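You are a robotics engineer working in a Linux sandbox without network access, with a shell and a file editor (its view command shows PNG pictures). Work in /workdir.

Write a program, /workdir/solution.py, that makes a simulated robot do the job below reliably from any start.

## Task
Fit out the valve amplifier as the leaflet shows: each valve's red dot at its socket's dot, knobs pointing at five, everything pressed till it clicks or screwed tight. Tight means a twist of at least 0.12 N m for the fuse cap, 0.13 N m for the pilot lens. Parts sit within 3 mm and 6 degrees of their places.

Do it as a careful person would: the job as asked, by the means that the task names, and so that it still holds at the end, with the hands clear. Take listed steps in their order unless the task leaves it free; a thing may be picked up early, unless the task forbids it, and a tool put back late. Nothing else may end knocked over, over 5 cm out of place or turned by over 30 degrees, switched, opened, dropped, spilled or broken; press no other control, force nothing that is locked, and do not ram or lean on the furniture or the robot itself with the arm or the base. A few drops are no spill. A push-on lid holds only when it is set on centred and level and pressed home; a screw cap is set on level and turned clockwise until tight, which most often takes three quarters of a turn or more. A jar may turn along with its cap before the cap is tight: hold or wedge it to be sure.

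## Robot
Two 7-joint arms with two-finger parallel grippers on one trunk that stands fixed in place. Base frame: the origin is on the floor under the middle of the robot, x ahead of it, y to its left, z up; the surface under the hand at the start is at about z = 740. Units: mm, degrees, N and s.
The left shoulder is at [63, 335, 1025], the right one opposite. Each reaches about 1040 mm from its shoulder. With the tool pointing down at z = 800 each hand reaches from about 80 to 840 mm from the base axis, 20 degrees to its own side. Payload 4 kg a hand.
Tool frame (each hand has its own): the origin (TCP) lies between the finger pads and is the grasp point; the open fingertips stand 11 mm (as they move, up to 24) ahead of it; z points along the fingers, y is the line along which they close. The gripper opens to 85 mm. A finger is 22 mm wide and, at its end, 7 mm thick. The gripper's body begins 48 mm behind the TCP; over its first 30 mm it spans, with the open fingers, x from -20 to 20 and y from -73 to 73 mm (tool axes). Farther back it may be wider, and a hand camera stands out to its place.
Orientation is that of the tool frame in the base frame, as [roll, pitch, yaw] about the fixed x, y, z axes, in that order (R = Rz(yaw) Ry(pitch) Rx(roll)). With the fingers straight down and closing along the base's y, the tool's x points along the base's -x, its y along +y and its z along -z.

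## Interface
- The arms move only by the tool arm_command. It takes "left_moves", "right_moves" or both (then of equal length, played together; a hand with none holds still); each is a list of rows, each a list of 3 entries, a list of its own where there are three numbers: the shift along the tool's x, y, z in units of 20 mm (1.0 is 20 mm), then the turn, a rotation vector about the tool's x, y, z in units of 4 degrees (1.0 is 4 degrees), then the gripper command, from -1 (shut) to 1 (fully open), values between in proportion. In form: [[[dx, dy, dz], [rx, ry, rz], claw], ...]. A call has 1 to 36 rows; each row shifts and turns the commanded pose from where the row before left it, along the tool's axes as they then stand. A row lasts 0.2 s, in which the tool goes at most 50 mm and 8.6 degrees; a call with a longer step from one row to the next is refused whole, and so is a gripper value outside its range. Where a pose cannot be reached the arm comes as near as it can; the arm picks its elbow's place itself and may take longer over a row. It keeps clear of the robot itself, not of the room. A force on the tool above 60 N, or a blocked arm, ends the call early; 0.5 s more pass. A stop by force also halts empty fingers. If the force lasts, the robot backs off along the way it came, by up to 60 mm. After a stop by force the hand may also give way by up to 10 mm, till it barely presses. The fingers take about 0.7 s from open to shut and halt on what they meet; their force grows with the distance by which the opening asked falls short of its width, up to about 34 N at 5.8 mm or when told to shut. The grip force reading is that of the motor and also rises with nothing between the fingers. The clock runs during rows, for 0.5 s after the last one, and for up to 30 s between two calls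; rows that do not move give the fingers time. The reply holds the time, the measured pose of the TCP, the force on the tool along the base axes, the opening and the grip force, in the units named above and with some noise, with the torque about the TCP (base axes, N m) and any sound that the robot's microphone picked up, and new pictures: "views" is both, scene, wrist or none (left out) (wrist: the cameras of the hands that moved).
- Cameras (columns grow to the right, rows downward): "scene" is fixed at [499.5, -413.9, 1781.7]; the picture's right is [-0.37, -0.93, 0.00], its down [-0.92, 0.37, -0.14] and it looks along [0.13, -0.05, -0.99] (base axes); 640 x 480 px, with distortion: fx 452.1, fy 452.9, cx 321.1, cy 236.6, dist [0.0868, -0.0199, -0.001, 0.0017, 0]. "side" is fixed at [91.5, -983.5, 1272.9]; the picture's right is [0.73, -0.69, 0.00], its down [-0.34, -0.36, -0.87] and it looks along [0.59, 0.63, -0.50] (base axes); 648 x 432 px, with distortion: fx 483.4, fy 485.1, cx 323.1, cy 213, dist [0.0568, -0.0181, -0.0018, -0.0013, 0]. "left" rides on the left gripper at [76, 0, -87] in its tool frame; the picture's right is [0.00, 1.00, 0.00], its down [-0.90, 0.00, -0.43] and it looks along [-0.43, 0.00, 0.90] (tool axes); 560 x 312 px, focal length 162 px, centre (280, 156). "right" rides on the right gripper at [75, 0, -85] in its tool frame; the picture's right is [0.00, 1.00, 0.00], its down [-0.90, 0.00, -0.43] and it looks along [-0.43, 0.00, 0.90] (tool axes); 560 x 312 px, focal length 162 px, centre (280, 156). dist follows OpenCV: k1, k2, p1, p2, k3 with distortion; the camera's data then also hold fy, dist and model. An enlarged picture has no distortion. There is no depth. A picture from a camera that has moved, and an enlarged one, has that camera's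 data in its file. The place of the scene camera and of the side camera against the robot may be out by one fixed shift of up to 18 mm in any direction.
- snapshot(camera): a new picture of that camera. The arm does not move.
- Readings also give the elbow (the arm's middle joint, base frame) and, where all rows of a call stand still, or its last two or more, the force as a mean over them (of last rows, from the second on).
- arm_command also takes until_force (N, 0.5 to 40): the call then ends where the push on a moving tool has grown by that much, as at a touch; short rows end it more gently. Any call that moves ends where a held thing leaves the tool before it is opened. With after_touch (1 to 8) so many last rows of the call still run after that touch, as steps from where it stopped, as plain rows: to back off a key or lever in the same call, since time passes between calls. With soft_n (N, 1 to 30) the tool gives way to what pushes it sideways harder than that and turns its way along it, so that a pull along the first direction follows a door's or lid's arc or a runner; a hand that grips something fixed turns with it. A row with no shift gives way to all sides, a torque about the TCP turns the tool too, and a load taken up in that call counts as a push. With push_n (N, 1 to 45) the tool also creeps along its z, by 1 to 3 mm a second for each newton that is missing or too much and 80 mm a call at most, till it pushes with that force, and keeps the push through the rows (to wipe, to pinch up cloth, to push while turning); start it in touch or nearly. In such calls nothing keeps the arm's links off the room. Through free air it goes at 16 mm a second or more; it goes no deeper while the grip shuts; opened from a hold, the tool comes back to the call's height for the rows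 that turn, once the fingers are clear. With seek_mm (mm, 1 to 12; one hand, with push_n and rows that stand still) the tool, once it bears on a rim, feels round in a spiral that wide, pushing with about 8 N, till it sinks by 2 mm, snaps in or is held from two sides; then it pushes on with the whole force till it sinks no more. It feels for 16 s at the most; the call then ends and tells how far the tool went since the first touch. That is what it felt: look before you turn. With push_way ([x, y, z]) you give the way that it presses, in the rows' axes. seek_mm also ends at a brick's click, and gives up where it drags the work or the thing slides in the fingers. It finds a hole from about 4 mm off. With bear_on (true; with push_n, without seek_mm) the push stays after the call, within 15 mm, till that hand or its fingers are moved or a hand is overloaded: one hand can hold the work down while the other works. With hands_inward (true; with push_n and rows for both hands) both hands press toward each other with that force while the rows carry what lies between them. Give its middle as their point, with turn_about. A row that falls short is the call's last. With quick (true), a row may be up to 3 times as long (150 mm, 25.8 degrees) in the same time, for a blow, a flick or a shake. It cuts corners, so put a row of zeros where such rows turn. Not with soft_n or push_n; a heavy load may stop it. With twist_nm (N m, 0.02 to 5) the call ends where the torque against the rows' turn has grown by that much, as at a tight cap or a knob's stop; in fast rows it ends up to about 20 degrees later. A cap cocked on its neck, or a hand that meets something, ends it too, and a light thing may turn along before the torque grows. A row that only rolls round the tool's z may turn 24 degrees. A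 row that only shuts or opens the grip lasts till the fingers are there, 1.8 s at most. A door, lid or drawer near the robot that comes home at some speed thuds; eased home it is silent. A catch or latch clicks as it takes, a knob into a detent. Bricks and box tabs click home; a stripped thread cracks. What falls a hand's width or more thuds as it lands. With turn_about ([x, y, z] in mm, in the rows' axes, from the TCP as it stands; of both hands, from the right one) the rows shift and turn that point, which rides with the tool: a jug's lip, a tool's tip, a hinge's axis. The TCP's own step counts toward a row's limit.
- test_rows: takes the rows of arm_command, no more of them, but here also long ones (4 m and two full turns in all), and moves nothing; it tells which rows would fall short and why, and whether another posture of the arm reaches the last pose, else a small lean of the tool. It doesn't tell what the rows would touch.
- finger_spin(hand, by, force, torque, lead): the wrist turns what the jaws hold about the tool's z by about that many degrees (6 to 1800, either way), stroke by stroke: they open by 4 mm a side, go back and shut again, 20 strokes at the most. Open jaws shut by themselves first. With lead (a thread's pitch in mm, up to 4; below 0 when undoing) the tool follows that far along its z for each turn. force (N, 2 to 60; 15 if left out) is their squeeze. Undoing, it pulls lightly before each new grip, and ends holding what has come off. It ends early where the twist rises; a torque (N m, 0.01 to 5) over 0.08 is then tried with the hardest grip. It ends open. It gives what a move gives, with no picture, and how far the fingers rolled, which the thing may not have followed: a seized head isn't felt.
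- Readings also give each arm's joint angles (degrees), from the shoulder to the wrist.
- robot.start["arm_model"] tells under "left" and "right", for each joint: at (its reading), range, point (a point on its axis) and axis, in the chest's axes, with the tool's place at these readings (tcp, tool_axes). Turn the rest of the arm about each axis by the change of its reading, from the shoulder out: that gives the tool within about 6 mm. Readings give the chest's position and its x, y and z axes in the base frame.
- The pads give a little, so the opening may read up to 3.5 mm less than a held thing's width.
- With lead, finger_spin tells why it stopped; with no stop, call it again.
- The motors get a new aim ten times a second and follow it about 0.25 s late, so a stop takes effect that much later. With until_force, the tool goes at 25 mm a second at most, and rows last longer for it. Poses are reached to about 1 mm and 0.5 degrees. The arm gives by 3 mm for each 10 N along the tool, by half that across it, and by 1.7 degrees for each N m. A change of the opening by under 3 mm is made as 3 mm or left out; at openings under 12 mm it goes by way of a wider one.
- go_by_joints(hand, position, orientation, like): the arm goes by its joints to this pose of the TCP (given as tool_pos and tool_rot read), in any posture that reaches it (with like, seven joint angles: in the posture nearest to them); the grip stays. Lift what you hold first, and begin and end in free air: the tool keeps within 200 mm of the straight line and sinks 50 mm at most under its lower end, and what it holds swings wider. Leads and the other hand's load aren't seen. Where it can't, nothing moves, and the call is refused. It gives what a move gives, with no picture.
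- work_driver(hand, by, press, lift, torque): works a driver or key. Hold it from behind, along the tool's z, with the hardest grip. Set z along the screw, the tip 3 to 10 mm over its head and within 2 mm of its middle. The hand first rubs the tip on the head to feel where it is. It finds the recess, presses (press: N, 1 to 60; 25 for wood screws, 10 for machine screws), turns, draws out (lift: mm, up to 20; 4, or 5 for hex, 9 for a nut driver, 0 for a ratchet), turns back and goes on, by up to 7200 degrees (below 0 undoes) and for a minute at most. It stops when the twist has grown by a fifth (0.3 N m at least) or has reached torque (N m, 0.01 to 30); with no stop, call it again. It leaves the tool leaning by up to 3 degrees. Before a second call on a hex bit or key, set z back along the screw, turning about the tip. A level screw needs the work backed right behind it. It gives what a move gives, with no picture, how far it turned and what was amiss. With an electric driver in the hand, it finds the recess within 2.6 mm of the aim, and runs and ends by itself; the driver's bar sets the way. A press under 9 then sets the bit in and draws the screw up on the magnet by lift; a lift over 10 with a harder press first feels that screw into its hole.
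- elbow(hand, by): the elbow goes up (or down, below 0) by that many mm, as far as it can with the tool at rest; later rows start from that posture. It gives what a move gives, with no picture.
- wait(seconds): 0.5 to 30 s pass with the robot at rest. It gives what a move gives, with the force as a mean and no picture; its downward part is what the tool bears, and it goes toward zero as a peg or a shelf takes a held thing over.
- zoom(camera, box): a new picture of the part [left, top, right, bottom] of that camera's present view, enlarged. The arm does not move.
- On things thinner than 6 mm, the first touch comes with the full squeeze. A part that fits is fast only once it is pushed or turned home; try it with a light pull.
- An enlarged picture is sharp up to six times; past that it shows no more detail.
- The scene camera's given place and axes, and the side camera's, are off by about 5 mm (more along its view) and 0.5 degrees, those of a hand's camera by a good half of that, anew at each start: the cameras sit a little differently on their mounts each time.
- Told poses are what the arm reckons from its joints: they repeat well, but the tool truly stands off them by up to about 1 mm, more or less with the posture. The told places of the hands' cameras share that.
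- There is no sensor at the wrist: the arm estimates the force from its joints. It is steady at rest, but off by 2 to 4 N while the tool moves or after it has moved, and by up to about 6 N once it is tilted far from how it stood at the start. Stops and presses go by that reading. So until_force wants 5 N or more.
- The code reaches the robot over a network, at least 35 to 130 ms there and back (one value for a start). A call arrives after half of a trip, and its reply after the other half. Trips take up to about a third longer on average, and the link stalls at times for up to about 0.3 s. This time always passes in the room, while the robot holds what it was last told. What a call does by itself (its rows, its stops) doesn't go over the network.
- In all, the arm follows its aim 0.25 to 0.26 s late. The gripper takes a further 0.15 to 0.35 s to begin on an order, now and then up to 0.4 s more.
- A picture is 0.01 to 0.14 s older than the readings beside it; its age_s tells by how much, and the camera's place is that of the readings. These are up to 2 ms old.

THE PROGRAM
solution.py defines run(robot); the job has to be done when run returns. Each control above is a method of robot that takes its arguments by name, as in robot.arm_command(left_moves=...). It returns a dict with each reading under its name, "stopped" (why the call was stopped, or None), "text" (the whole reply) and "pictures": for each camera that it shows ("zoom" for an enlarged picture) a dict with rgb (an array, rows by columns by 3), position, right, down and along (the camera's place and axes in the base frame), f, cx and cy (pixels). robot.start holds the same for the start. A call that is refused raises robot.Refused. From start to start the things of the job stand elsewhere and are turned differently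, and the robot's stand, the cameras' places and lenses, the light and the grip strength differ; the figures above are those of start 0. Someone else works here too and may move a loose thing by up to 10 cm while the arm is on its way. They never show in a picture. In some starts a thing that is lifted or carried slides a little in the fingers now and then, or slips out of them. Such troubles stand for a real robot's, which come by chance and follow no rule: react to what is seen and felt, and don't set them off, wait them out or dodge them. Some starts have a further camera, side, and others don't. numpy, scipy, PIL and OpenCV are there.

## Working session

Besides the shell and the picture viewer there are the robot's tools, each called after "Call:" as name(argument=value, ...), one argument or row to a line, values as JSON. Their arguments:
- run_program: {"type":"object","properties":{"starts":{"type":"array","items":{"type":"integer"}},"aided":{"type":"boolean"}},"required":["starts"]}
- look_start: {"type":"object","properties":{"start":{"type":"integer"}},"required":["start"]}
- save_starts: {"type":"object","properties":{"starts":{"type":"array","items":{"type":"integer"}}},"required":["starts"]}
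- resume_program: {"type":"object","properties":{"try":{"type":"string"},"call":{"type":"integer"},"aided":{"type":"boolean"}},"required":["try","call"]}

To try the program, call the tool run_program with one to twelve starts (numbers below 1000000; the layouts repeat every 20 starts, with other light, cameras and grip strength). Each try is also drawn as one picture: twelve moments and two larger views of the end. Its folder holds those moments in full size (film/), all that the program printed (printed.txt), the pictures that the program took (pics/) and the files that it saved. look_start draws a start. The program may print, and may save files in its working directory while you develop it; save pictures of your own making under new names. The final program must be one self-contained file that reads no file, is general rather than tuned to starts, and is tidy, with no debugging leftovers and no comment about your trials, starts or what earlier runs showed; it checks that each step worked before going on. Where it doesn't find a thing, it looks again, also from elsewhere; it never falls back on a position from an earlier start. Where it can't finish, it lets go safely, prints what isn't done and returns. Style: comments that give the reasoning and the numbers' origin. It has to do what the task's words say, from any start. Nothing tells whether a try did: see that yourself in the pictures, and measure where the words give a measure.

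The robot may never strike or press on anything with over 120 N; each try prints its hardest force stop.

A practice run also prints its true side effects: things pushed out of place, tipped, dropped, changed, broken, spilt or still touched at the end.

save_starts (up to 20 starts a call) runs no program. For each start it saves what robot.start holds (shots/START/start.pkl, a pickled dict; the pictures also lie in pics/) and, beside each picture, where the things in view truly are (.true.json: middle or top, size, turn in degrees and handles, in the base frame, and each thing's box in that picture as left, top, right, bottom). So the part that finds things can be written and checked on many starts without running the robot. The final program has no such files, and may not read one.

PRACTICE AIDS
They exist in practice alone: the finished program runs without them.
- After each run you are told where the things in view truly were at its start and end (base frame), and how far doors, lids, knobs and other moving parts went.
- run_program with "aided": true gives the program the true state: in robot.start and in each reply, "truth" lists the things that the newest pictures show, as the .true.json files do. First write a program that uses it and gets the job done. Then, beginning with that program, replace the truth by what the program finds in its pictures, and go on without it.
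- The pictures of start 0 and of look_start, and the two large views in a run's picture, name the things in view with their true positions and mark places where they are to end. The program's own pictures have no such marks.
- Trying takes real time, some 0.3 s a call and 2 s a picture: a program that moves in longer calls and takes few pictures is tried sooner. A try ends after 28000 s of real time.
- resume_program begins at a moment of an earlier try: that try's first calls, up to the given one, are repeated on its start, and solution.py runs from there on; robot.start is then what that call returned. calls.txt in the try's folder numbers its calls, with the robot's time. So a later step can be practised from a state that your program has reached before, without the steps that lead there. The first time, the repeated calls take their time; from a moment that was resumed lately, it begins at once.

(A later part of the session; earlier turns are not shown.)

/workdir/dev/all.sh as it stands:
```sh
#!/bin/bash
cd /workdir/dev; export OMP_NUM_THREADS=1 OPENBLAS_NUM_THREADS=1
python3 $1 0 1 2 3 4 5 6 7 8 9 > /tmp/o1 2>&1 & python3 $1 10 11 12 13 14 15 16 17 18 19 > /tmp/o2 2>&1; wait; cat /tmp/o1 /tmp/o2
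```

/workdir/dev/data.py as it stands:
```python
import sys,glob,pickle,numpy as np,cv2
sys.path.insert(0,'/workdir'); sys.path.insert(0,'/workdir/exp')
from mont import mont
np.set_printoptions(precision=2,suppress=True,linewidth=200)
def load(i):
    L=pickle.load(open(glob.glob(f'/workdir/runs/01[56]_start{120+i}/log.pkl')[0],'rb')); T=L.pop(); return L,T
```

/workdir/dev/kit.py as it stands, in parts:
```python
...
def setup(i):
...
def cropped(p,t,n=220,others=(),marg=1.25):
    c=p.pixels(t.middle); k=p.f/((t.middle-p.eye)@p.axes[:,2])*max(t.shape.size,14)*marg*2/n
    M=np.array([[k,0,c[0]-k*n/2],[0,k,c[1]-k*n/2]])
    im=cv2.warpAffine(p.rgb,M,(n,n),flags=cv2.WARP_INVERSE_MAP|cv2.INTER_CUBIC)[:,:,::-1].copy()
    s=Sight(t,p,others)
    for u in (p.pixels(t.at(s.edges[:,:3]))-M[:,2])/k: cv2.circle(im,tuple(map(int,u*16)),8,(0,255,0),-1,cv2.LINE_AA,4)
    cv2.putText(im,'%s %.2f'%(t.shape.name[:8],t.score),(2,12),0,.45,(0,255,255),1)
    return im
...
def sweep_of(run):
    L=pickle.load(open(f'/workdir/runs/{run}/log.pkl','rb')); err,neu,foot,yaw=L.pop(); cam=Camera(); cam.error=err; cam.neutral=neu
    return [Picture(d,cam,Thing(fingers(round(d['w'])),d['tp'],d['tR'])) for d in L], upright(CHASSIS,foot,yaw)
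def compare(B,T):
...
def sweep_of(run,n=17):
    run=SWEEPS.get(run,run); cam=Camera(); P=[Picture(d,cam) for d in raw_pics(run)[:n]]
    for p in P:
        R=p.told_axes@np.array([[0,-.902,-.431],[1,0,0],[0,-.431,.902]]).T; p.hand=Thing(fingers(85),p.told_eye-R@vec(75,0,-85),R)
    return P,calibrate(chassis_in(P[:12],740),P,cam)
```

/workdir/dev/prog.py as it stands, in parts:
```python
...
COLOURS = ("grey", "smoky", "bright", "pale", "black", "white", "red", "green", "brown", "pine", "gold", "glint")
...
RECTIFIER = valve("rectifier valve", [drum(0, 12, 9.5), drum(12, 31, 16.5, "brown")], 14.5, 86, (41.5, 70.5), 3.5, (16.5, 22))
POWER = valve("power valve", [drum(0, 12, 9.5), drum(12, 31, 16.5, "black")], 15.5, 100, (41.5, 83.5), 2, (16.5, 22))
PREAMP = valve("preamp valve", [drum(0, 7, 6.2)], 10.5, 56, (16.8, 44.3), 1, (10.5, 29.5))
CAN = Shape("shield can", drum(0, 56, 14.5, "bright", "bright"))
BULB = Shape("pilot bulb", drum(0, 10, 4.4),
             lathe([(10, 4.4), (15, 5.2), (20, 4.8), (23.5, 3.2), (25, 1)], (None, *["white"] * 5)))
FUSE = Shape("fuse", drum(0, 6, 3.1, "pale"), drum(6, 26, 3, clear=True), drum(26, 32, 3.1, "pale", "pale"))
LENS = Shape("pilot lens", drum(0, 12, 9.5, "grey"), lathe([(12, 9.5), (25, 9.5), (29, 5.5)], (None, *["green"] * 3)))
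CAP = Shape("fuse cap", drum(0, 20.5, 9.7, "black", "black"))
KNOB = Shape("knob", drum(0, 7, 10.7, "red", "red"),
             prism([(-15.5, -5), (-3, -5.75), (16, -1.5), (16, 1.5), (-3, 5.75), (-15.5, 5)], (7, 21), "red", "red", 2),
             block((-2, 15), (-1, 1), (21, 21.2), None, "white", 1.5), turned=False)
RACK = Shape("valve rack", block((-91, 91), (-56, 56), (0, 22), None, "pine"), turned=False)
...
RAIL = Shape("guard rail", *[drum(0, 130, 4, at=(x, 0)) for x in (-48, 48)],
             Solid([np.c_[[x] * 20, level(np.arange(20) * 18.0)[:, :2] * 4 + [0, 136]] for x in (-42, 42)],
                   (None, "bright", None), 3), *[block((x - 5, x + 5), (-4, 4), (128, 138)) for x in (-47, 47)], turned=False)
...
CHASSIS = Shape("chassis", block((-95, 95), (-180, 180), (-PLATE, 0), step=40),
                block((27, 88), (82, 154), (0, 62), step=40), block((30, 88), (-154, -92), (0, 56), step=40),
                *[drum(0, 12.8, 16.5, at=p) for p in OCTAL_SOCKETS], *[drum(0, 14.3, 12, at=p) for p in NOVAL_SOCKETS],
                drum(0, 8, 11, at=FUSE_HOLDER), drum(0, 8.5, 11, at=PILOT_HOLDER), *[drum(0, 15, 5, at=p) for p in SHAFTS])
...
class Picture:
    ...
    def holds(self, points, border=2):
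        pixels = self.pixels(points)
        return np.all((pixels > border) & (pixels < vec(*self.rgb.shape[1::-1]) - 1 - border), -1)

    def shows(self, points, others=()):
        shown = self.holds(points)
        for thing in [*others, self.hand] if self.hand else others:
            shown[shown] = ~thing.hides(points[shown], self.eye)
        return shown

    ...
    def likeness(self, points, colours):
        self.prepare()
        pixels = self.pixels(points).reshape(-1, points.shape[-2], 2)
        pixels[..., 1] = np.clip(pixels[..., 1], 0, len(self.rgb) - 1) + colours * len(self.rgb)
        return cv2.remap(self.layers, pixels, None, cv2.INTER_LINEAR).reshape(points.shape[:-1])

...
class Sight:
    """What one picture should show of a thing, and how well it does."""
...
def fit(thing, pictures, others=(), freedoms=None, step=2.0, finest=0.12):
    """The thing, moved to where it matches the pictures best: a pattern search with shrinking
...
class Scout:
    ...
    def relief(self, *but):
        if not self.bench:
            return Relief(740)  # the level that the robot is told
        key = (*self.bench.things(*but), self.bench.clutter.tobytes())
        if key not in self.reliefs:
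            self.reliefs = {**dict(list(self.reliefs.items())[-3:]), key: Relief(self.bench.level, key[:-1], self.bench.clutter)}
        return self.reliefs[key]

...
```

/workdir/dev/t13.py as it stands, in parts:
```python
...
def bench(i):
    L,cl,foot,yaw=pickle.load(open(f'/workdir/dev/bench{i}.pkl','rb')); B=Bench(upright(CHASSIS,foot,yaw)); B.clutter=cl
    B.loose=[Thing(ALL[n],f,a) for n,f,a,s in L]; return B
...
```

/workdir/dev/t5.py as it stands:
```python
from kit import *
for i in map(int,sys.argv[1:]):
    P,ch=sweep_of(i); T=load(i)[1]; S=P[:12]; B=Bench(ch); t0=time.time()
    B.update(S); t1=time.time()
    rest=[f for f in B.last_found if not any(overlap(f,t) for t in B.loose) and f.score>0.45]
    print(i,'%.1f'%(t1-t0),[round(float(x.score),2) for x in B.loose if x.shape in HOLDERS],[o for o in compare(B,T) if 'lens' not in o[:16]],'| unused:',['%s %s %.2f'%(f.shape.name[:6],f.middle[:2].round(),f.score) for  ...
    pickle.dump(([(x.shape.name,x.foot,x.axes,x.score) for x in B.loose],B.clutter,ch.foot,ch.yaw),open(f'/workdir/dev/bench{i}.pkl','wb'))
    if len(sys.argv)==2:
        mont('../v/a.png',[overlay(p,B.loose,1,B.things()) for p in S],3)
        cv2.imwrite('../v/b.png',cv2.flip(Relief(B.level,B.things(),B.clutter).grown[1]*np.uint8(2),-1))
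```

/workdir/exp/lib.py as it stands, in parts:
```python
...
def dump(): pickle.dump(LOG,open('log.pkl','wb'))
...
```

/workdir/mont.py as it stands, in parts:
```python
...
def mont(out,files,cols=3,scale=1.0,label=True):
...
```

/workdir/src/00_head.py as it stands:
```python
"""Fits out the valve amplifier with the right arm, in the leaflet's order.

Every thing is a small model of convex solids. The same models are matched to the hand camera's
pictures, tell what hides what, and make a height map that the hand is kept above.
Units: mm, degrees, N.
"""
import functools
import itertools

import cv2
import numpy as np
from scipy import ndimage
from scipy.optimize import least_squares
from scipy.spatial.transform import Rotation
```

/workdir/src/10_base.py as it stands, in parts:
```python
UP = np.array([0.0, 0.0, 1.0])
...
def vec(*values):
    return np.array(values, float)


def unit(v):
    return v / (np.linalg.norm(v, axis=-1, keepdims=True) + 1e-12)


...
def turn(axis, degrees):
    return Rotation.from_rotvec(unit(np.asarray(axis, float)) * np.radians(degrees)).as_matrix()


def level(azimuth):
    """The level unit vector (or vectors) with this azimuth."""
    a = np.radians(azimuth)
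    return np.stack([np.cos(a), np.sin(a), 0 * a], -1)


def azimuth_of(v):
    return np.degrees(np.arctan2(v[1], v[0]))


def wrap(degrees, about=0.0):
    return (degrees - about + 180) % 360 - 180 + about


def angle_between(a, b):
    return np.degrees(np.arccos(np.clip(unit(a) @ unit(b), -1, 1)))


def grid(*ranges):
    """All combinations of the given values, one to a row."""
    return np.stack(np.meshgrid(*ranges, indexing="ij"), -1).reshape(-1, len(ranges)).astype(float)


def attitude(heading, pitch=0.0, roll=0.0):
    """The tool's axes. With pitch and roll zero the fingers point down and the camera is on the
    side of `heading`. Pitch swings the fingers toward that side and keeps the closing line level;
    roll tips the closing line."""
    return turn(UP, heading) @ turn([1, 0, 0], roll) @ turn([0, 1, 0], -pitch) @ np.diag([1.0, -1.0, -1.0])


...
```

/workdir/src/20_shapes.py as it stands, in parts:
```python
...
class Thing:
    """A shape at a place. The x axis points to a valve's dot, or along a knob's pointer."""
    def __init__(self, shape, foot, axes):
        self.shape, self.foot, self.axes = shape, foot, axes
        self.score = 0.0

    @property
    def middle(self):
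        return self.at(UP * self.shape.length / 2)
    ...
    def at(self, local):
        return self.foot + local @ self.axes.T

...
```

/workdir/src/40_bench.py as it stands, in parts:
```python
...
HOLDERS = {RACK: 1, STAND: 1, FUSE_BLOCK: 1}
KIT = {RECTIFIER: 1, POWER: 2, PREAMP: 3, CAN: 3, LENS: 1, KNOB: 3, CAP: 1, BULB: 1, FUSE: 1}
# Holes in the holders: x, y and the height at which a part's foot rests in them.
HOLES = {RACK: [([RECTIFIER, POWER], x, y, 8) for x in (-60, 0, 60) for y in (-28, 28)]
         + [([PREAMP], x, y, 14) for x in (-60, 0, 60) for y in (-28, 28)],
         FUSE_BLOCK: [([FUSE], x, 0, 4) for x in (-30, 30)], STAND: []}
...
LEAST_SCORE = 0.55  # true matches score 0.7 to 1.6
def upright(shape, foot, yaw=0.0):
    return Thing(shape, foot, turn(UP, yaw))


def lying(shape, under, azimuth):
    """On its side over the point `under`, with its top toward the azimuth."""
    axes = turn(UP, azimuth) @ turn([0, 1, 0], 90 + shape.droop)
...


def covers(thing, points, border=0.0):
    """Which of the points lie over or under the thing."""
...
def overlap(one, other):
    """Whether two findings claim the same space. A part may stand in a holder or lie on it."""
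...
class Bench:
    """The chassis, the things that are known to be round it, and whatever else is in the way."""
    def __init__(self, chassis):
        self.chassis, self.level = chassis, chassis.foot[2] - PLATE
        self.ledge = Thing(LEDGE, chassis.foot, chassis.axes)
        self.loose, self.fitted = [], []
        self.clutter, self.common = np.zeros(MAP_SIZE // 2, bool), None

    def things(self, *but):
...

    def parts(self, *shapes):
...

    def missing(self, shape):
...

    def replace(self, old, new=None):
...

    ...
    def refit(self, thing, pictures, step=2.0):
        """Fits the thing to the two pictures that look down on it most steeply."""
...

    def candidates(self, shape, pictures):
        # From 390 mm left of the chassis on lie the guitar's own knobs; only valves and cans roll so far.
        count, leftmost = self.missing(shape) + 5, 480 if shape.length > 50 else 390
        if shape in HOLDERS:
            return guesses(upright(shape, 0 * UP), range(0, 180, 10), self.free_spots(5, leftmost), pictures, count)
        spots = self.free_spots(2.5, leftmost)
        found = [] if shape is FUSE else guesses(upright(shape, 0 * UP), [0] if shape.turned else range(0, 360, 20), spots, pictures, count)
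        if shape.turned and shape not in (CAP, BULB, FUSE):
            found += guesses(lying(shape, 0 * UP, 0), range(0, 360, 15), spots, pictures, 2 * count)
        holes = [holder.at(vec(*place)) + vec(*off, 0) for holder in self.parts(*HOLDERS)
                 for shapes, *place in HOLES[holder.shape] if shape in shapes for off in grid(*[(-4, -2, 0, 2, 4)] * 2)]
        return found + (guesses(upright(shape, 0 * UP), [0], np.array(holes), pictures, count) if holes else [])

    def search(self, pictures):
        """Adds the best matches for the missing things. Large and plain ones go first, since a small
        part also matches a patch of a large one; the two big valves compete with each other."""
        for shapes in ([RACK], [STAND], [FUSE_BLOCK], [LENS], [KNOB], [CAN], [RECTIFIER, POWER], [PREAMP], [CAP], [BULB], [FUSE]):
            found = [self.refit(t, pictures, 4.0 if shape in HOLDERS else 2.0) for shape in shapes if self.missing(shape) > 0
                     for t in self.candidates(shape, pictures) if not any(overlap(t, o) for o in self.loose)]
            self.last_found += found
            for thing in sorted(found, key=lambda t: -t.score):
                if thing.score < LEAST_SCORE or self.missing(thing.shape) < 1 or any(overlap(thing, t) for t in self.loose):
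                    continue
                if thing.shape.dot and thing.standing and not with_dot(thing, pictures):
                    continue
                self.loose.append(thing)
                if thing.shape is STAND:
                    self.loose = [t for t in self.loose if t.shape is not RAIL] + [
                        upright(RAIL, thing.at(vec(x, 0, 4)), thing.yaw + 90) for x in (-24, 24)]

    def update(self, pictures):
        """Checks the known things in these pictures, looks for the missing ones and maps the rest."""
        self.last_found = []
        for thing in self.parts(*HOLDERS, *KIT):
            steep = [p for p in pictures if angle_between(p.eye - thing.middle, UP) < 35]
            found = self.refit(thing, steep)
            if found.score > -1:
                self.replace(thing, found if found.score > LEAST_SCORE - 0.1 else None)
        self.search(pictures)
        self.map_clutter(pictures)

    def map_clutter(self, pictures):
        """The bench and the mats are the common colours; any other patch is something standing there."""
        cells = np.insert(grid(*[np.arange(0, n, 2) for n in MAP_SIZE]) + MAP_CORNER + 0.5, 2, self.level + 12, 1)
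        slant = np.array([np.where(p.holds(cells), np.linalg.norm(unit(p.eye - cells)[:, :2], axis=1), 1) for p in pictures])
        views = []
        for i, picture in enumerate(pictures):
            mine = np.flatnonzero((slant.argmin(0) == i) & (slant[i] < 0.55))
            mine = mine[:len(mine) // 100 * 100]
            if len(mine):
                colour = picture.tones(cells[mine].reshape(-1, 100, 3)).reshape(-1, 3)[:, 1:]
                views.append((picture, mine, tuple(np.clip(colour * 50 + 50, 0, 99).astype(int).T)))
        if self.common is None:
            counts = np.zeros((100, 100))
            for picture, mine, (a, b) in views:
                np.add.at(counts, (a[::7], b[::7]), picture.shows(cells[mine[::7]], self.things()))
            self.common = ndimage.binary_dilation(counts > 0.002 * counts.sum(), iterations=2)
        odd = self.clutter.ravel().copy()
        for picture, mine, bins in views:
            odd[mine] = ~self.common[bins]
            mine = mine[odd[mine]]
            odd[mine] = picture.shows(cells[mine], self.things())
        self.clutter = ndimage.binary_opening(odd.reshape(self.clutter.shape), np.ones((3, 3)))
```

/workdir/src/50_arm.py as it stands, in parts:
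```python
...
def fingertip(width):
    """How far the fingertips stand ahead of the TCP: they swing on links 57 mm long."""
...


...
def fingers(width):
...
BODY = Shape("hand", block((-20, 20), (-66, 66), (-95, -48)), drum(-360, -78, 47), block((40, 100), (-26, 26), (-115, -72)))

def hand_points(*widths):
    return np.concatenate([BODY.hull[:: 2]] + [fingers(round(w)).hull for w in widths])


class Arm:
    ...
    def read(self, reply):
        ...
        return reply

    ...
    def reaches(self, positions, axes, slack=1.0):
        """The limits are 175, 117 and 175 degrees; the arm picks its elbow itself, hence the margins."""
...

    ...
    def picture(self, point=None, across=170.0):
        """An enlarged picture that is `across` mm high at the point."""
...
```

View /workdir/v/a.png

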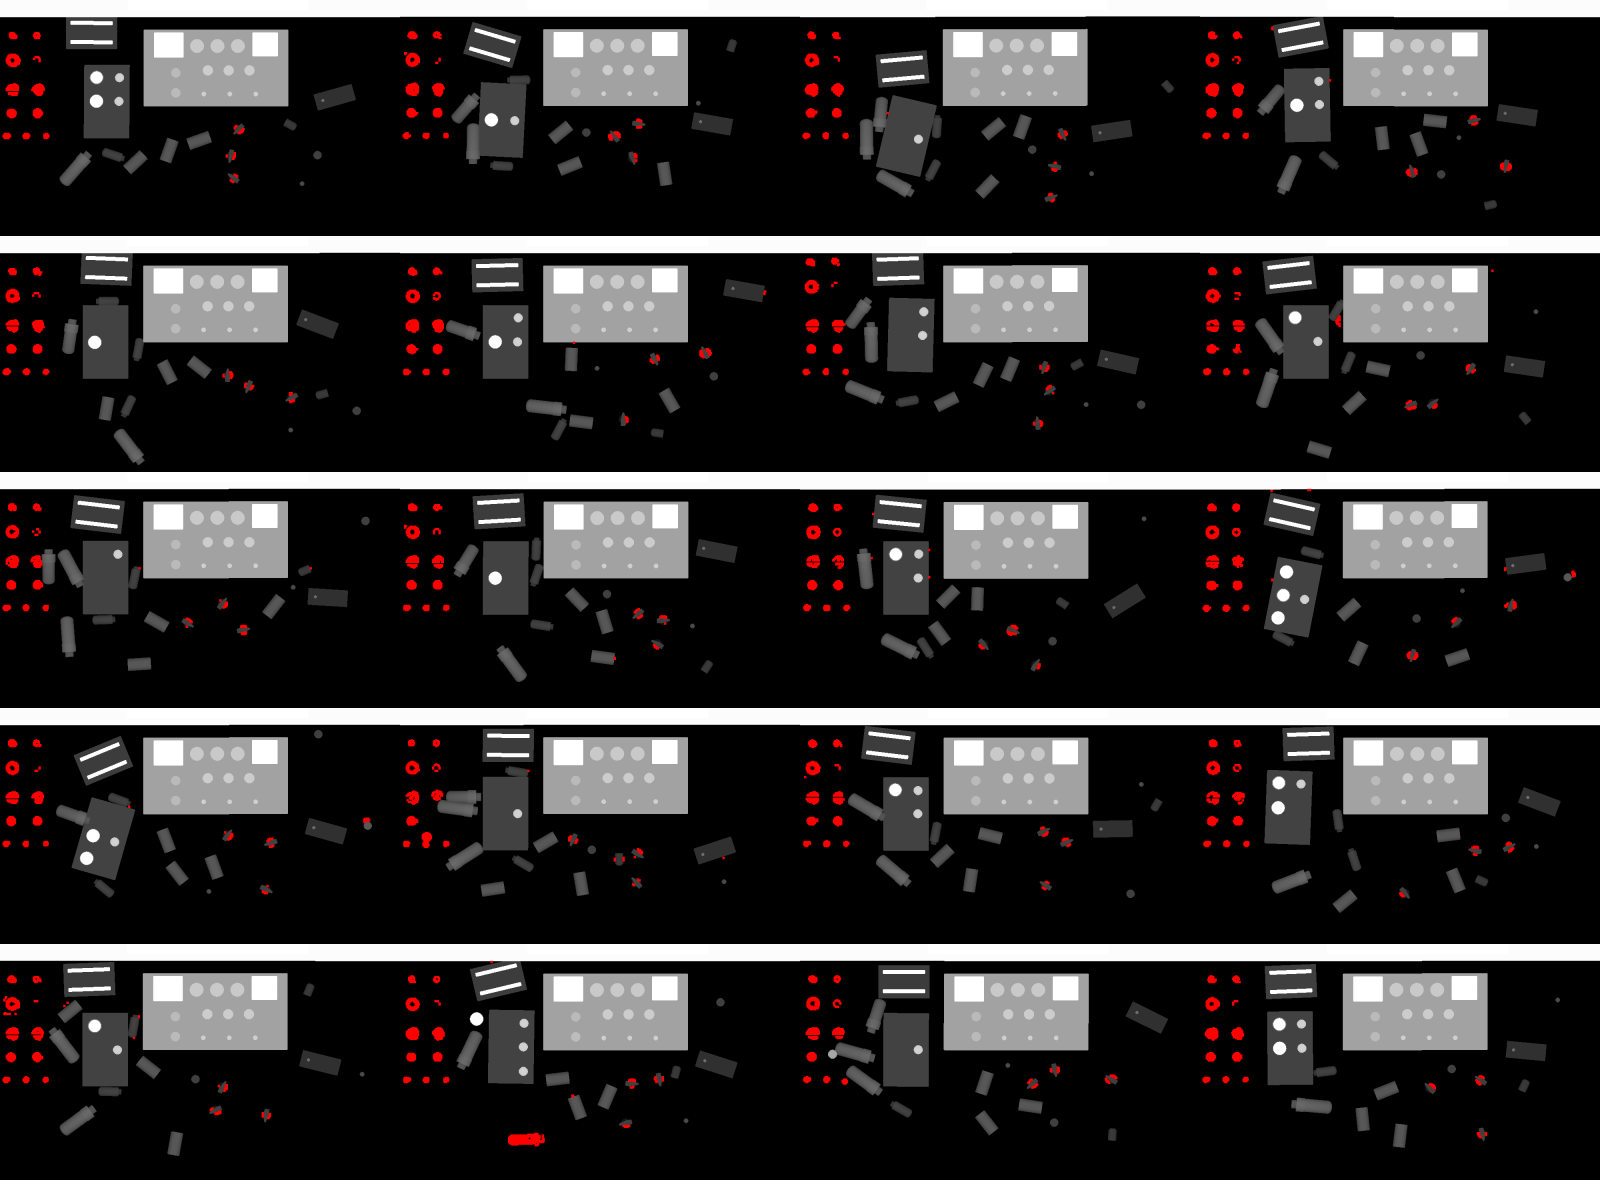

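```bash
cd /workdir; cat exp/e13.py | cut -c1-260; grep -n -i "spin\|rolled" runs/013_start0/printed.txt runs/013_start0/log.txt 2>/dev/null | cut -c1-400 | head
```

```text
import pickle
np.set_printoptions(precision=2,suppress=True,linewidth=200)
def say(*a): print(*a,file=open('log.txt','a'))
def run(robot):
    s=robot.start; R=Rotation.from_euler('xyz',s['left_tool_rot'],degrees=True).as_matrix()
    robot.arm_command(left_moves=[[list(map(float,R.T@(vec(380,480,1080)-s['left_tool_pos'])/16/20)),[0,0,0],1]]*16,views='none')
    a=Arm(robot); LOG=[]; TR={}
    zoom=robot.zoom
    class Rb:
        def __getattr__(s,n): return getattr(robot,n)
        def zoom(s,**k):
            r=zoom(**k); s.last=r; say('  zoom',np.array(r['pictures']['zoom']['position'])-a.position-a.axes@a.eye,r['pictures']['zoom'].get('age_s')); return r
    a.robot=Rb()
    def to(eye,h,p):
        R=attitude(h,p); P=eye-R@a.eye; A0=angles_of(a.aim[1]); az=azimuth_of(a.position-a.shoulder); A0[0]=wrap(A0[0],az-10); A1=vec(h,p,0)
        n=int(max(np.linalg.norm(P-a.aim[0])/40,np.abs(A1-A0).max()/7))+1
        a.follow([(a.aim[0]+(P-a.aim[0])*t,attitude(*(A0+(A1-A0)*t))) for t in np.arange(1,n+1)/n],45)
        r=a.robot.snapshot(camera='scene') if 0 else None
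        say('at',a.position,a.position-P,angles_of(a.axes),a.stopped,np.array(a.wrist_joints(a.position,a.axes)),[l for l in a.text.split('\n') if 'right_joint' in l])
    def shot(pt,ac,tag):
        p=a.picture(pt,ac); r=a.robot.last
        LOG.append(dict(r['pictures']['zoom'],tag=tag,tp=a.position,tR=a.axes,w=a.width))
        for t in r.get('truth') or []: TR[(t['name'],tuple(np.round(np.array(t['centre'])/8)))]=t
    for x,y in [(450,-830),(450,-600),(450,-370),(450,-140),(720,-140),(720,-370),(720,-600),(720,-830)]:
        e=vec(x,y,1100); to(e,azimuth_of(e-a.shoulder)*(x>500 and y<-700),22); shot(vec(x,y,750),360,'survey')
    D=vec(742,-500,793.5)
    for h,p,e in [(0,25,(0,0,240)),(70,20,(0,20,240)),(-100,20,(0,-20,240)),(0,35,(-25,0,165)),(0,50,(-110,0,210))]:
        to(D+e,h,p); shot(D,150,'cal')
    LOG.append(list(TR.values())); pickle.dump(LOG,open('log.pkl','wb'))
runs/013_start0/log.txt:59:spin t174.0 p [ 729.5 -390.6  830.5] z [ 0.   -0.01 -1.  ] F [ 1.3  1.7 -0.3] T [-0.56  0.05  0.02] w 19.6 33.7 it has come off its thread and is still held ['fingers rolled: 31.0', 'strokes: 1', 'stopped: it has come off its thread and is still held']
runs/013_start0/log.txt:61:spin t239.3 p [ 728.1 -389.6  829.8] z [ 0.01 -0.02 -1.  ] F [ 0.4  1.4 -0.5] T [-0.44  0.06  0.15] w 30.4 0.1 the twist at the wrist rose to the torque asked for ['fingers rolled: 688.0', 'strokes: 7', 'stopped: the twist at the wrist rose to the torque asked for']
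runs/013_start0/log.txt:63:spin t251.0 p [ 728.3 -389.8  829.8] z [ 0.01 -0.01 -1.  ] F [-0.2  1.2 -0.2] T [-0.36 -0.25 -0.01] w 29.6 0.1 the twist at the wrist rose to the torque asked for ['fingers rolled: 2.0', 'strokes: 2', 'stopped: the twist at the wrist rose to the torque asked for']
```

```bash
cd /workdir; grep -n "def run" -A75 runs/013_start0/solution.py | cut -c1-230 | sed -n 22,62p; sed -n 48,66p runs/013_start0/log.txt | cut -c1-200; tail -12 runs/013_start0/log.txt | cut -c1-200
```

```text
above t140.6 p [ 722.1 -390.6  852. ] z [ 0.26  0.   -0.97] F [ 0.1  1.4 -0.7] T [-0.64  0.03  0.01] w 6.1 32.7  []
touch t143.5 p [ 722.9 -390.4  837.6] z [ 0.26  0.   -0.97] F [-0.6  1.4  2.1] T [-0.64  0.01 -0.02] w 6.1 32.5 stopped in row 11 (right hand): the force on the tool changed by as mu []
open t144.7 p [ 722.9 -390.3  837.6] z [ 0.26  0.   -0.97] F [-0.4  1.4  1.6] T [-0.6   0.   -0.03] w 16.0 0.1  []
--- cap
at t153.5 p [ 522.7 -744.2  772.4] z [-0. -0. -1.] F [ 0.7  1.  -0.8] T [-0.42  0.11 -0.03] w 30.8 0.0  []
shut t154.7 p [ 523.6 -744.5  772.4] z [-0. -0. -1.] F [ 0.7  0.7 -0.4] T [-0.38  0.11 -0.07] w 19.6 34.0  []
lifted t156.5 p [ 522.2 -743.8  833. ] z [ 0.01  0.   -1.  ] F [ 0.1  0.7 -1.8] T [-0.31 -0.12 -0.11] w 19.6 33.5  []
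above t165.5 p [ 728.5 -390.8  849.4] z [ 0.    0.01 -1.  ] F [-0.6  1.6 -1.1] T [-0.51  0.07 -0.09] w 19.6 33.6  []
touch t168.1 p [ 729.4 -389.7  837.8] z [ 0.  0. -1.] F [ 0.1  0.7 -0.1] T [-0.25 -0.04 -0.03] w 19.6 33.5 stopped in row 9 (right hand): the force on the tool changed by as muc []
push 5 {'soft_n': 2} t170.0 p [ 729.2 -390.2  837.1] z [ 0.01 -0.01 -1.  ] F [-0.1  1.8  6.4] T [-0.67  0.12  0.03] w 19.6 33.7  []
None
spin t174.0 p [ 729.5 -390.6  830.5] z [ 0.   -0.01 -1.  ] F [ 1.3  1.7 -0.3] T [-0.56  0.05  0.02] w 19.6 33.7 it has come off its thread and is still held ['fingers rolled: 31.0', 'strokes: 1', 'sto
[ -7.2  61.7  -6.3  44.4   6.1  74.1 -28.1] [ 0.86 -0.51  0.  ]
spin t239.3 p [ 728.1 -389.6  829.8] z [ 0.01 -0.02 -1.  ] F [ 0.4  1.4 -0.5] T [-0.44  0.06  0.15] w 30.4 0.1 the twist at the wrist rose to the torque asked for ['fingers rolled: 688.0', 'strokes: 7
[ -4.5  60.8   1.   46.1   0.   72.7 -19.4] [ 0.91 -0.41  0.01]
spin t251.0 p [ 728.3 -389.8  829.8] z [ 0.01 -0.01 -1.  ] F [-0.2  1.2 -0.2] T [-0.36 -0.25 -0.01] w 29.6 0.1 the twist at the wrist rose to the torque asked for ['fingers rolled: 2.0', 'strokes: 2',
[ -4.3  60.8   1.9  46.   -1.   72.8 -23.5] [ 0.88 -0.48  0.01]
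--- rail
at t261.6 p [ 803.4 -183.6  893.5] z [ 0.13  0.37 -0.92] F [ 0.9  2.  -0.1] T [-0.6  -0.06 -0.24] w 25.6 0.1  []
[ 735.3  -323.1   943.06] ([739.0, -321.0, 864.0], -90.0, 2)
push 8 {'soft_n': 2} t321.2 p [ 735.8 -323.   942.9] z [ 0.38  0.   -0.93] F [-2.   2.1  7.1] T [-0.53 -0.03 -0.01] w 8.0 33.8  []
([740.0, -321.0, 864.0], -90.0, 2)
push 15 {'soft_n': 2} t323.1 p [ 735.9 -322.9  942.7] z [ 0.38  0.   -0.92] F [-3.6  1.7 14. ] T [-0.42 -0.19 -0.01] w 8.0 34.0  []
([740.0, -321.0, 864.0], -90.0, 2)
push 22 {'soft_n': 2} t325.1 p [ 736.1 -323.4  942.5] z [ 0.4   0.   -0.92] F [-2.3  1.2 21.2] T [-0.57 -0.04 -0.06] w 8.0 33.9  []
([740.0, -321.0, 864.0], -90.0, 2)
push 30 {'soft_n': 2} t327.1 p [ 735.8 -323.8  941.8] z [ 0.42  0.   -0.91] F [-1.   0.8 28.7] T [-0.51 -0.3  -0.04] w 8.0 33.9  []
([740.0, -321.0, 864.0], -90.0, 2)
open t329.4 p [ 736.7 -324.   941.3] z [ 0.42  0.   -0.91] F [0.5 1.6 0.8] T [-0.48 -0.22 -0.05] w 30.0 0.0  []
([740.0, -326.0, 844.0], -90.0, 3)
[-1.8 25.7 10.5 72.6 -4.4 81.8  2. ]
```

```bash
cd /workdir; python3 - <<'EOF'
s=open('src/20_shapes.py').read()
s=s.replace("""        self.score = 0.0

    @property
    def middle""","""        self.score, self.views = 0.0, []  # how well it matches, and the close pictures of it as it stands

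    @property
    def middle""")
open('src/20_shapes.py','w').write(s)

s=open('src/10_base.py').read()
s=s.replace('''def attitude(heading, pitch=0.0, roll=0.0):''','''def attitude(heading, pitch=0.0, roll=0.0):''')
s=s.replace('''    return turn(UP, heading) @ turn([1, 0, 0], roll) @ turn([0, 1, 0], -pitch) @ np.diag([1.0, -1.0, -1.0])
''','''    angles = np.stack(np.broadcast_arrays(heading, roll, np.negative(pitch)), -1)
    turnings = Rotation.from_euler("ZXY", angles.reshape(-1, 3), degrees=True).as_matrix()
    return turnings.reshape(*angles.shape, 3) * [1, -1, -1]
''')
open('src/10_base.py','w').write(s)

s=open('src/40_bench.py').read()
s=s.replace("self.loose, self.fitted = [], []","self.loose, self.fitted, self.mistaken = [], [], []")
s=s.replace("""    def candidates(self, shape, pictures):
        # From 390 mm left of the chassis on lie the guitar's own knobs; only valves and cans roll so far.
        count, leftmost = self.missing(shape) + 5, 480 if shape.length > 50 else 390
""","""    def recognise(self, part, pictures):
        \"\"\"The best reading of a part in close pictures. From afar, the two big valves look alike when
        they stand, and what lies may have been taken end for end.\"\"\"
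        if part.standing:
            trials = [Thing(s, part.foot, part.axes) for s in (BIG_VALVES if part.shape in BIG_VALVES else [part.shape])]
        else:
            way, under = azimuth_of(part.axes[:, 2]), vec(*part.middle[:2], self.level)
            trials = [lying(part.shape, under + level(way) * slide, way + flip + skew)
                      for flip in (0, 180) for slide, skew in ((0, 0), (-8, 0), (8, 0), (0, -15), (0, 15))]
        return max((fit(t, pictures, self.things(part, self.ledge)) for t in trials), key=lambda t: t.score)

    def candidates(self, shape, pictures, widely):
        # From 390 mm left of the chassis on lie the guitar's own knobs, which look like parts from afar.
        count, leftmost = self.missing(shape) + 5, 540 if widely else 480 if shape in BIG_VALVES else 390
""")
s=s.replace("def search(self, pictures):","def search(self, pictures, widely=False):")
s=s.replace("[CAN], [RECTIFIER, POWER], [PREAMP]","[CAN], BIG_VALVES, [PREAMP]")
s=s.replace("for t in self.candidates(shape, pictures) if not any(overlap(t, o) for o in self.loose)]",
            "for t in self.candidates(shape, pictures, widely)\n                     if not any(overlap(t, o) for o in self.loose + [m for m in self.mistaken if m.shape is shape])]")
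s=s.replace("HOLES = {RACK: [([RECTIFIER, POWER], x, y, 8)","BIG_VALVES = [RECTIFIER, POWER]\nHOLES = {RACK: [(BIG_VALVES, x, y, 8)")
s=s.replace("# Holes in the holders: x, y and the height at which a part's foot rests in them.\nBIG_VALVES = [RECTIFIER, POWER]\n","BIG_VALVES = [RECTIFIER, POWER]\n# Holes in the holders: x, y and the height at which a part's foot rests in them.\n")
a=s.index("    def update(self, pictures):"); b=s.index("    def map_clutter")
s=s[:a]+'''    def gone(self, pictures, *but):
        """The known things that these pictures show plainly not to be where they were."""
        found = []
        for thing in self.parts(*HOLDERS, *KIT):
            sights = [Sight(thing, p, self.things(thing, self.ledge)) for p in pictures
                      if thing not in but and p.holds(thing.middle) and angle_between(p.eye - thing.middle, UP) < 45]
            plain = [s.picture for s in sights if s.share > 0.7]
            if plain:
                now = self.refit(thing, plain, 1.0)
                if -1 < now.score < LEAST_SCORE - 0.2 or np.linalg.norm(now.middle - thing.middle) > 4:
                    found.append(thing)
        return found

'''+s[b:]
s=s.replace("            odd[mine] = picture.shows(cells[mine], self.things())\n","""            odd[mine] = picture.shows(cells[mine], self.things())
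        for thing in self.loose:
            odd[odd] = ~covers(thing, cells[odd], 4)
""")
s=s.replace("            self.last_found += found\n","")
open('src/40_bench.py','w').write(s)
EOF
cat > src/55_holds.py <<'EOF'
# ---------------------------------------------------------------- ways to hold a part

# width: between the pads. depths: of the fingertips below the top, the best first. home: the
# foot's height over the plate when fitted. entry: how much higher it begins to go in. push: the
# force that takes it home. ending: how one knows that it is there.
Handling = collections.namedtuple("Handling", "width depths home entry push ending")
HANDLING = {
    RECTIFIER: Handling(29, (34, 28, 22), 1.8, 12, 30, "click"),
    POWER: Handling(31, (34, 28, 22), 1.8, 12, 30, "click"),
    PREAMP: Handling(21, (28, 22, 17), 1.5, 14, 22, "click"),
    CAN: Handling(29, (26, 20), 4.5, 54, 22, "click"),
    KNOB: Handling(12, (9, 7), 4, 12, 18, "click"),
    BULB: Handling(10.5, (11, 9), 0, 10, 10, "depth"),
    FUSE: Handling(6.3, (8, 6), -11.5, 21, 8, "depth"),
    CAP: Handling(19.5, (11,), 3.2, 19, 6, "tight"),
    LENS: Handling(19, (18, 15), 3, 23, 6, "tight"),
}
GAPS = (3.5, 6, 10)  # between each open finger and the part

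# A hold in the part's frame: the hand's heading and pitch, the height at which the fingers' line
# crosses the axis, and how far the tips reach past that.
Hold = collections.namedtuple("Hold", "heading pitch height past opening")


def tool_pose(part, heading, pitch, height, past, opening=None):
    axes = part.axes @ attitude(heading, pitch)
    behind = fingertip(HANDLING[part.shape].width) - np.asarray(past)
    return part.at(np.multiply.outer(height, UP)) - axes[..., 2] * behind[..., None], axes


def way_in(axes):
    """The steepest direction, upward, that leaves the part midway between the fingers."""
    return unit(UP - axes[..., 1] * axes[..., 2:, 1])


def choices_of(part):
    """The headings, the (pitch, height, past) rows and what each costs.

    The closing line stays square to the part's axis, or the part would be tilted by the pads. A
    valve feels eight-sided, with a corner at its dot, and turns in the fingers unless held by two flats."""
    shape = part.shape
    if part.standing:
        headings = np.arange(0, 360, 15) if shape.turned else vec(0, 180)
        headings = np.arange(22.5, 360, 45) if shape.dot else headings
        pitch, depth = grid((0, 8, -8, 12, -12, 16, -16, 20, -20, 26, -26, 34, -34, 44, -44), HANDLING[shape].depths).T
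        past = np.minimum(10, 0.4 * depth)
        return headings, 0 * headings, np.c_[pitch, shape.length - depth + past, past], np.abs(pitch) / 12 - depth / 10
    # Lying, the part's x axis points down. The hand must lean toward the top, so that its wrist is
    # still above the bench when the part has been stood up.
    headings = vec(0, 15, -15, 30, -30, 180, 165, 195, 150, 210)
    pitch, share, past = grid((80, 70, 62, 54, 45, -30, -45, -60), (0.3, 0.42, 0.55, 0.68, 0.8), (8, 5, 2.5, 0.5)).T
    cost = np.abs(np.abs(pitch) - 65) / 15 + 6 * np.abs(share - 0.55) + np.exp(1 - past / 2.5)
    beyond = (1 - share) * shape.length * np.cos(np.radians(pitch)) + shape.radius + past - fingertip(HANDLING[shape].width)
    fits = (beyond < 44) & (np.minimum(share, 1 - share) * shape.length > 11)  # clear of the palm, and well on the pads
    return headings, np.abs(wrap(2 * headings)) / 30, np.c_[pitch, share * shape.length, past][fits], cost[fits]


def rate_holds(part, headings, kinds, arm, relief):
    """For each heading and kind: what it costs (infinite where the hand can't be) and the best opening."""
    positions, axes = tool_pose(part, headings[:, None], *kinds.T)
    costs, openings = np.full(positions.shape[:2], np.inf), np.zeros(positions.shape[:2])
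    width = HANDLING[part.shape].width
    trial = arm.reaches(positions, axes) & arm.reaches(positions + 60 * UP, axes, 0.5)
    trial[trial] = relief.room(hand_points(width), positions[trial], axes[trial]) > 0
    for gap in GAPS:
        points, room = hand_points(width, width + 2 * gap), np.zeros(trial.shape)
        room[trial] = relief.room(points, positions[trial], axes[trial])
        tilted = (room > 0) & (np.abs(axes[..., 2, 1]) > 0.1)
        room[tilted] = np.minimum(room[tilted], relief.room(points, positions[tilted] + 25 * way_in(axes[tilted]), axes[tilted]))
        # Things are placed to about a millimetre, so the first few millimetres of room count most.
        cost = 10 / np.maximum(room, 1e-9) + 8 / gap
        better = (room > 0) & (cost < costs)
        costs[better], openings[better] = cost[better], width + 2 * gap
    return costs + np.abs(wrap(azimuth_of(axes[..., 1].T).T + 90)) / 120, openings
EOF
sed -i 's/^import functools$/import collections\nimport functools/' src/00_head.py
python3 - <<'EOF'
s=open('/workdir/src/50_arm.py').read()
s=s.replace('''def hand_points(*widths):
    return np.concatenate([BODY.hull[:: 2]] + [fingers(round(w)).hull for w in widths])''','''def hand_points(*widths):
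    return np.concatenate([BODY.hull[::3]] + [fingers(round(w)).hull for w in widths])''')
open('/workdir/src/50_arm.py','w').write(s)
EOF
./mk.sh
cat >> dev/kit.py <<'EOF'
ALL={s.name:s for s in [*HOLDERS,*KIT,RAIL]}
def bench(i):
    L,cl,foot,yaw=pickle.load(open(f'/workdir/dev/bench{i}.pkl','rb')); B=Bench(upright(CHASSIS,foot,yaw)); B.clutter=cl
    B.loose=[Thing(ALL[n],f,a) for n,f,a,s in L]; return B
class FakeRobot:
    def __init__(s,i=0): s.start=pickle.load(open(f'/workdir/shots/{i}/start.pkl','rb'))
EOF
cat > dev/t5.py <<'EOF'
from kit import *
for i in map(int,sys.argv[1:]):
    P,ch=sweep_of(i); T=load(i)[1]; S=P[:12]; B=Bench(ch); t0=time.time()
    B.search(S); Q=setup(i)[0][17:]; ch_=[]
    for t in B.parts(*KIT):   # stand-in for the close looks
        pics=sorted([p for p in P if p.shows(np.array([t.foot,t.top])).all()],key=lambda p:angle_between(p.eye-t.middle,UP))[:3]
        cl=[q for q in Q if q.holds(t.middle,60) and np.linalg.norm(q.eye-t.middle)<260 and i!=4]
        n=B.recognise(t,cl[:1]+pics[:2] if t.standing else cl[:1] or pics[:2]); B.replace(t,n)
        if n.shape is not t.shape: ch_.append(t.shape.name)
    B.search(S); B.map_clutter(S); t1=time.time()
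    print(i,'%.1f'%(t1-t0),[round(float(x.score),2) for x in B.loose if x.shape in HOLDERS],[o for o in compare(B,T) if 'lens' not in o[:16]],ch_,flush=True)
    pickle.dump(([(x.shape.name,x.foot,x.axes,x.score) for x in B.loose],B.clutter,ch.foot,ch.yaw),open(f'/workdir/dev/bench{i}.pkl','wb'))
EOF
dev/all.sh t5.py | cut -c1-330
```

```text
0 16.1 [1.41, 1.34, 1.66] ['low power valve 0.67', 'low shield can 0.42'] []
1 17.2 [1.59, 1.43, 1.73] ['MISS power valve [610.0, -180.0, 798.0] t0', 'EXTRA rectifier valve [ 611. -179.  791.] True 0.92', 'none:rectifier valve', 'none:power valve'] ['power valve']
2 15.5 [1.67, 1.68, 1.78] ['MISS power valve [562.0, -117.0, 756.0] t92', 'EXTRA power valve [ 564. -121.  759.] False 0.62'] []
3 14.7 [1.54, 1.32, 1.75] ['low power valve 0.72', 'low fuse cap 0.69'] []
4 19.4 [1.75, 1.51, 1.74] ['MISS power valve [645.0, -189.0, 798.0] t0', 'MISS power valve [697.0, -175.0, 776.0] t92', 'EXTRA rectifier valve [ 646. -188.  791.] True 0.93', 'none:rectifier valve', 'none:power valve'] ['power valve']
5 14.2 [1.54, 1.4, 1.69] ['low power valve 0.70'] []
6 14.8 [1.72, 1.5, 1.79] [] []
7 14.2 [1.59, 1.23, 1.68] ['MISS preamp valve [714.0, -297.0, 750.0] t91', 'EXTRA preamp valve [ 719. -300.  752.] False 0.73'] []
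8 15.6 [1.8, 1.39, 1.71] [] []
9 15.9 [1.76, 1.53, 1.69] [] []
10 16.6 [1.53, 1.42, 1.69] [] []
11 15.1 [1.09, 1.13, 1.69] ['MISS power valve [603.0, -158.0, 798.0] t0', 'low power valve 0.68', 'low fuse cap 0.74', 'EXTRA rectifier valve [ 602. -157.  792.] True 1.05', 'none:rectifier valve', 'none:power valve'] ['power valve']
12 13.7 [1.25, 1.44, 1.72] [] []
13 16.7 [1.82, 1.43, 1.63] [] []
14 15.5 [1.55, 1.44, 1.76] [] []
15 14.6 [1.33, 1.36, 1.69] ['low power valve 0.71'] []
16 15.6 [1.7, 1.54, 1.77] [] []
17 15.3 [1.6, 1.45, 1.74] [] ['power valve']
18 14.3 [1.73, 1.51, 1.7] [] []
19 13.4 [1.3, 1.52, 1.81] [] []
```

```bash
cd /workdir; cat > dev/t14.py <<'EOF'
from kit import *
ims=[]
for i in (0,1,4,11,12,15,19,7):
    P,ch=sweep_of(i); T=load(i)[1]; B=Bench(ch); Q=setup(i)[0][17:]
    for t in T:
        if t['name'] not in('power valve','rectifier valve') or t['tilt']>45: continue
        c=vec(*t['centre'])
        pics=sorted([p for p in P if p.shows(c+UP*[[-45],[50]]).all()],key=lambda p:angle_between(p.eye-c,UP))[:3]
        o=[]
        for sh in BIG_VALVES:
            f=fit(upright(sh,vec(c[0]-.5,c[1]-.7,B.level+8)),pics,freedoms=np.eye(6)[:3],step=1); o.append('%s %.2f z%.1f'%(sh.name[:4],f.score,f.foot[2]-B.level))
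            if sh.name==t['name']:
                ims+=[cropped(p,f,190,marg=.75) for p in pics[:2]]
                s=Sight(f,pics[-1],()); L=pics[-1].likeness(f.at(s.skin[:,:3]),s.skin[:,3]); o.append({COLOURS[int(k)]:(round(float(np.average(L[s.skin[:,3]==k],weights=s.skin[s.skin[:,3]==k,4])),1),round(s.skin[s.skin[:,3]==k,4].sum())) for k in np.unique(s.skin[:,3])})
        print(i,t['name'][:4],len(pics),o)
mont('../v/a.png',ims,9)
EOF
cd dev; python3 t14.py
```

```text
0 rect 2 ['rect 0.87 z5.6', {'grey': (0.8, 15), 'smoky': (-1.0, 3), 'bright': (1.0, 12), 'brown': (-0.2, 16), 'glint': (-0.3, 4)}, 'powe 0.55 z-6.2']
0 powe 3 ['rect 0.55 z14.4', 'powe 0.55 z9.9', {'grey': (1.0, 9), 'smoky': (-0.9, 8), 'bright': (1.0, 7), 'black': (-0.8, 15), 'glint': (-0.1, 5)}]
1 powe 1 ['rect 1.14 z11.0', 'powe 1.06 z-0.6', {'grey': (0.8, 21), 'bright': (1.0, 15), 'black': (-1.0, 5), 'glint': (0.5, 0)}]
4 powe 1 ['rect 0.95 z6.2', 'powe 0.88 z1.1', {'grey': (0.8, 20), 'bright': (0.8, 15), 'black': (-1.0, 8), 'glint': (-0.4, 1)}]
11 rect 3 ['rect 0.89 z8.5', {'grey': (1.0, 13), 'smoky': (-0.7, 6), 'bright': (1.0, 9), 'brown': (-0.3, 17), 'glint': (-0.3, 5)}, 'powe 0.43 z4.2']
11 powe 1 ['rect 1.50 z8.8', 'powe 1.55 z-21.2', {'grey': (0.9, 21), 'bright': (1.0, 15), 'black': (-0.6, 1)}]
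11 powe 1 ['rect 1.01 z9.5', 'powe 0.95 z6.8', {'grey': (0.9, 20), 'bright': (1.0, 15), 'black': (-1.0, 7), 'glint': (-0.5, 1)}]
12 powe 2 ['rect 0.85 z16.5', 'powe 0.86 z4.1', {'grey': (0.9, 17), 'smoky': (-1.0, 3), 'bright': (1.0, 13), 'black': (-1.0, 16), 'glint': (-0.0, 4)}]
12 powe 1 ['rect 1.00 z10.4', 'powe 0.97 z2.5', {'grey': (0.9, 20), 'bright': (1.0, 15), 'black': (-1.0, 8), 'glint': (-0.2, 2)}]
15 rect 1 ['rect 1.24 z-10.6', {'grey': (0.9, 19), 'bright': (1.0, 14), 'brown': (0.0, 6), 'glint': (0.2, 1)}, 'powe 1.01 z-32.0']
15 powe 2 ['rect 0.84 z12.8', 'powe 0.86 z2.1', {'grey': (1.0, 17), 'bright': (1.0, 12), 'black': (-1.0, 12), 'glint': (0.0, 3)}]
19 rect 1 ['rect 1.40 z-15.2', {'grey': (0.8, 19), 'bright': (1.0, 14), 'brown': (0.8, 8), 'glint': (0.1, 1)}, 'powe 0.67 z-7.0']
19 powe 1 ['rect 1.05 z11.4', 'powe 0.92 z8.1', {'grey': (0.7, 20), 'bright': (0.7, 15), 'black': (-1.0, 6), 'glint': (0.3, 1)}]
7 rect 2 ['rect 0.96 z6.2', {'grey': (0.7, 15), 'smoky': (-1.0, 3), 'bright': (1.0, 12), 'brown': (-0.3, 16), 'glint': (-0.3, 4)}, 'powe 0.55 z-5.0']
```

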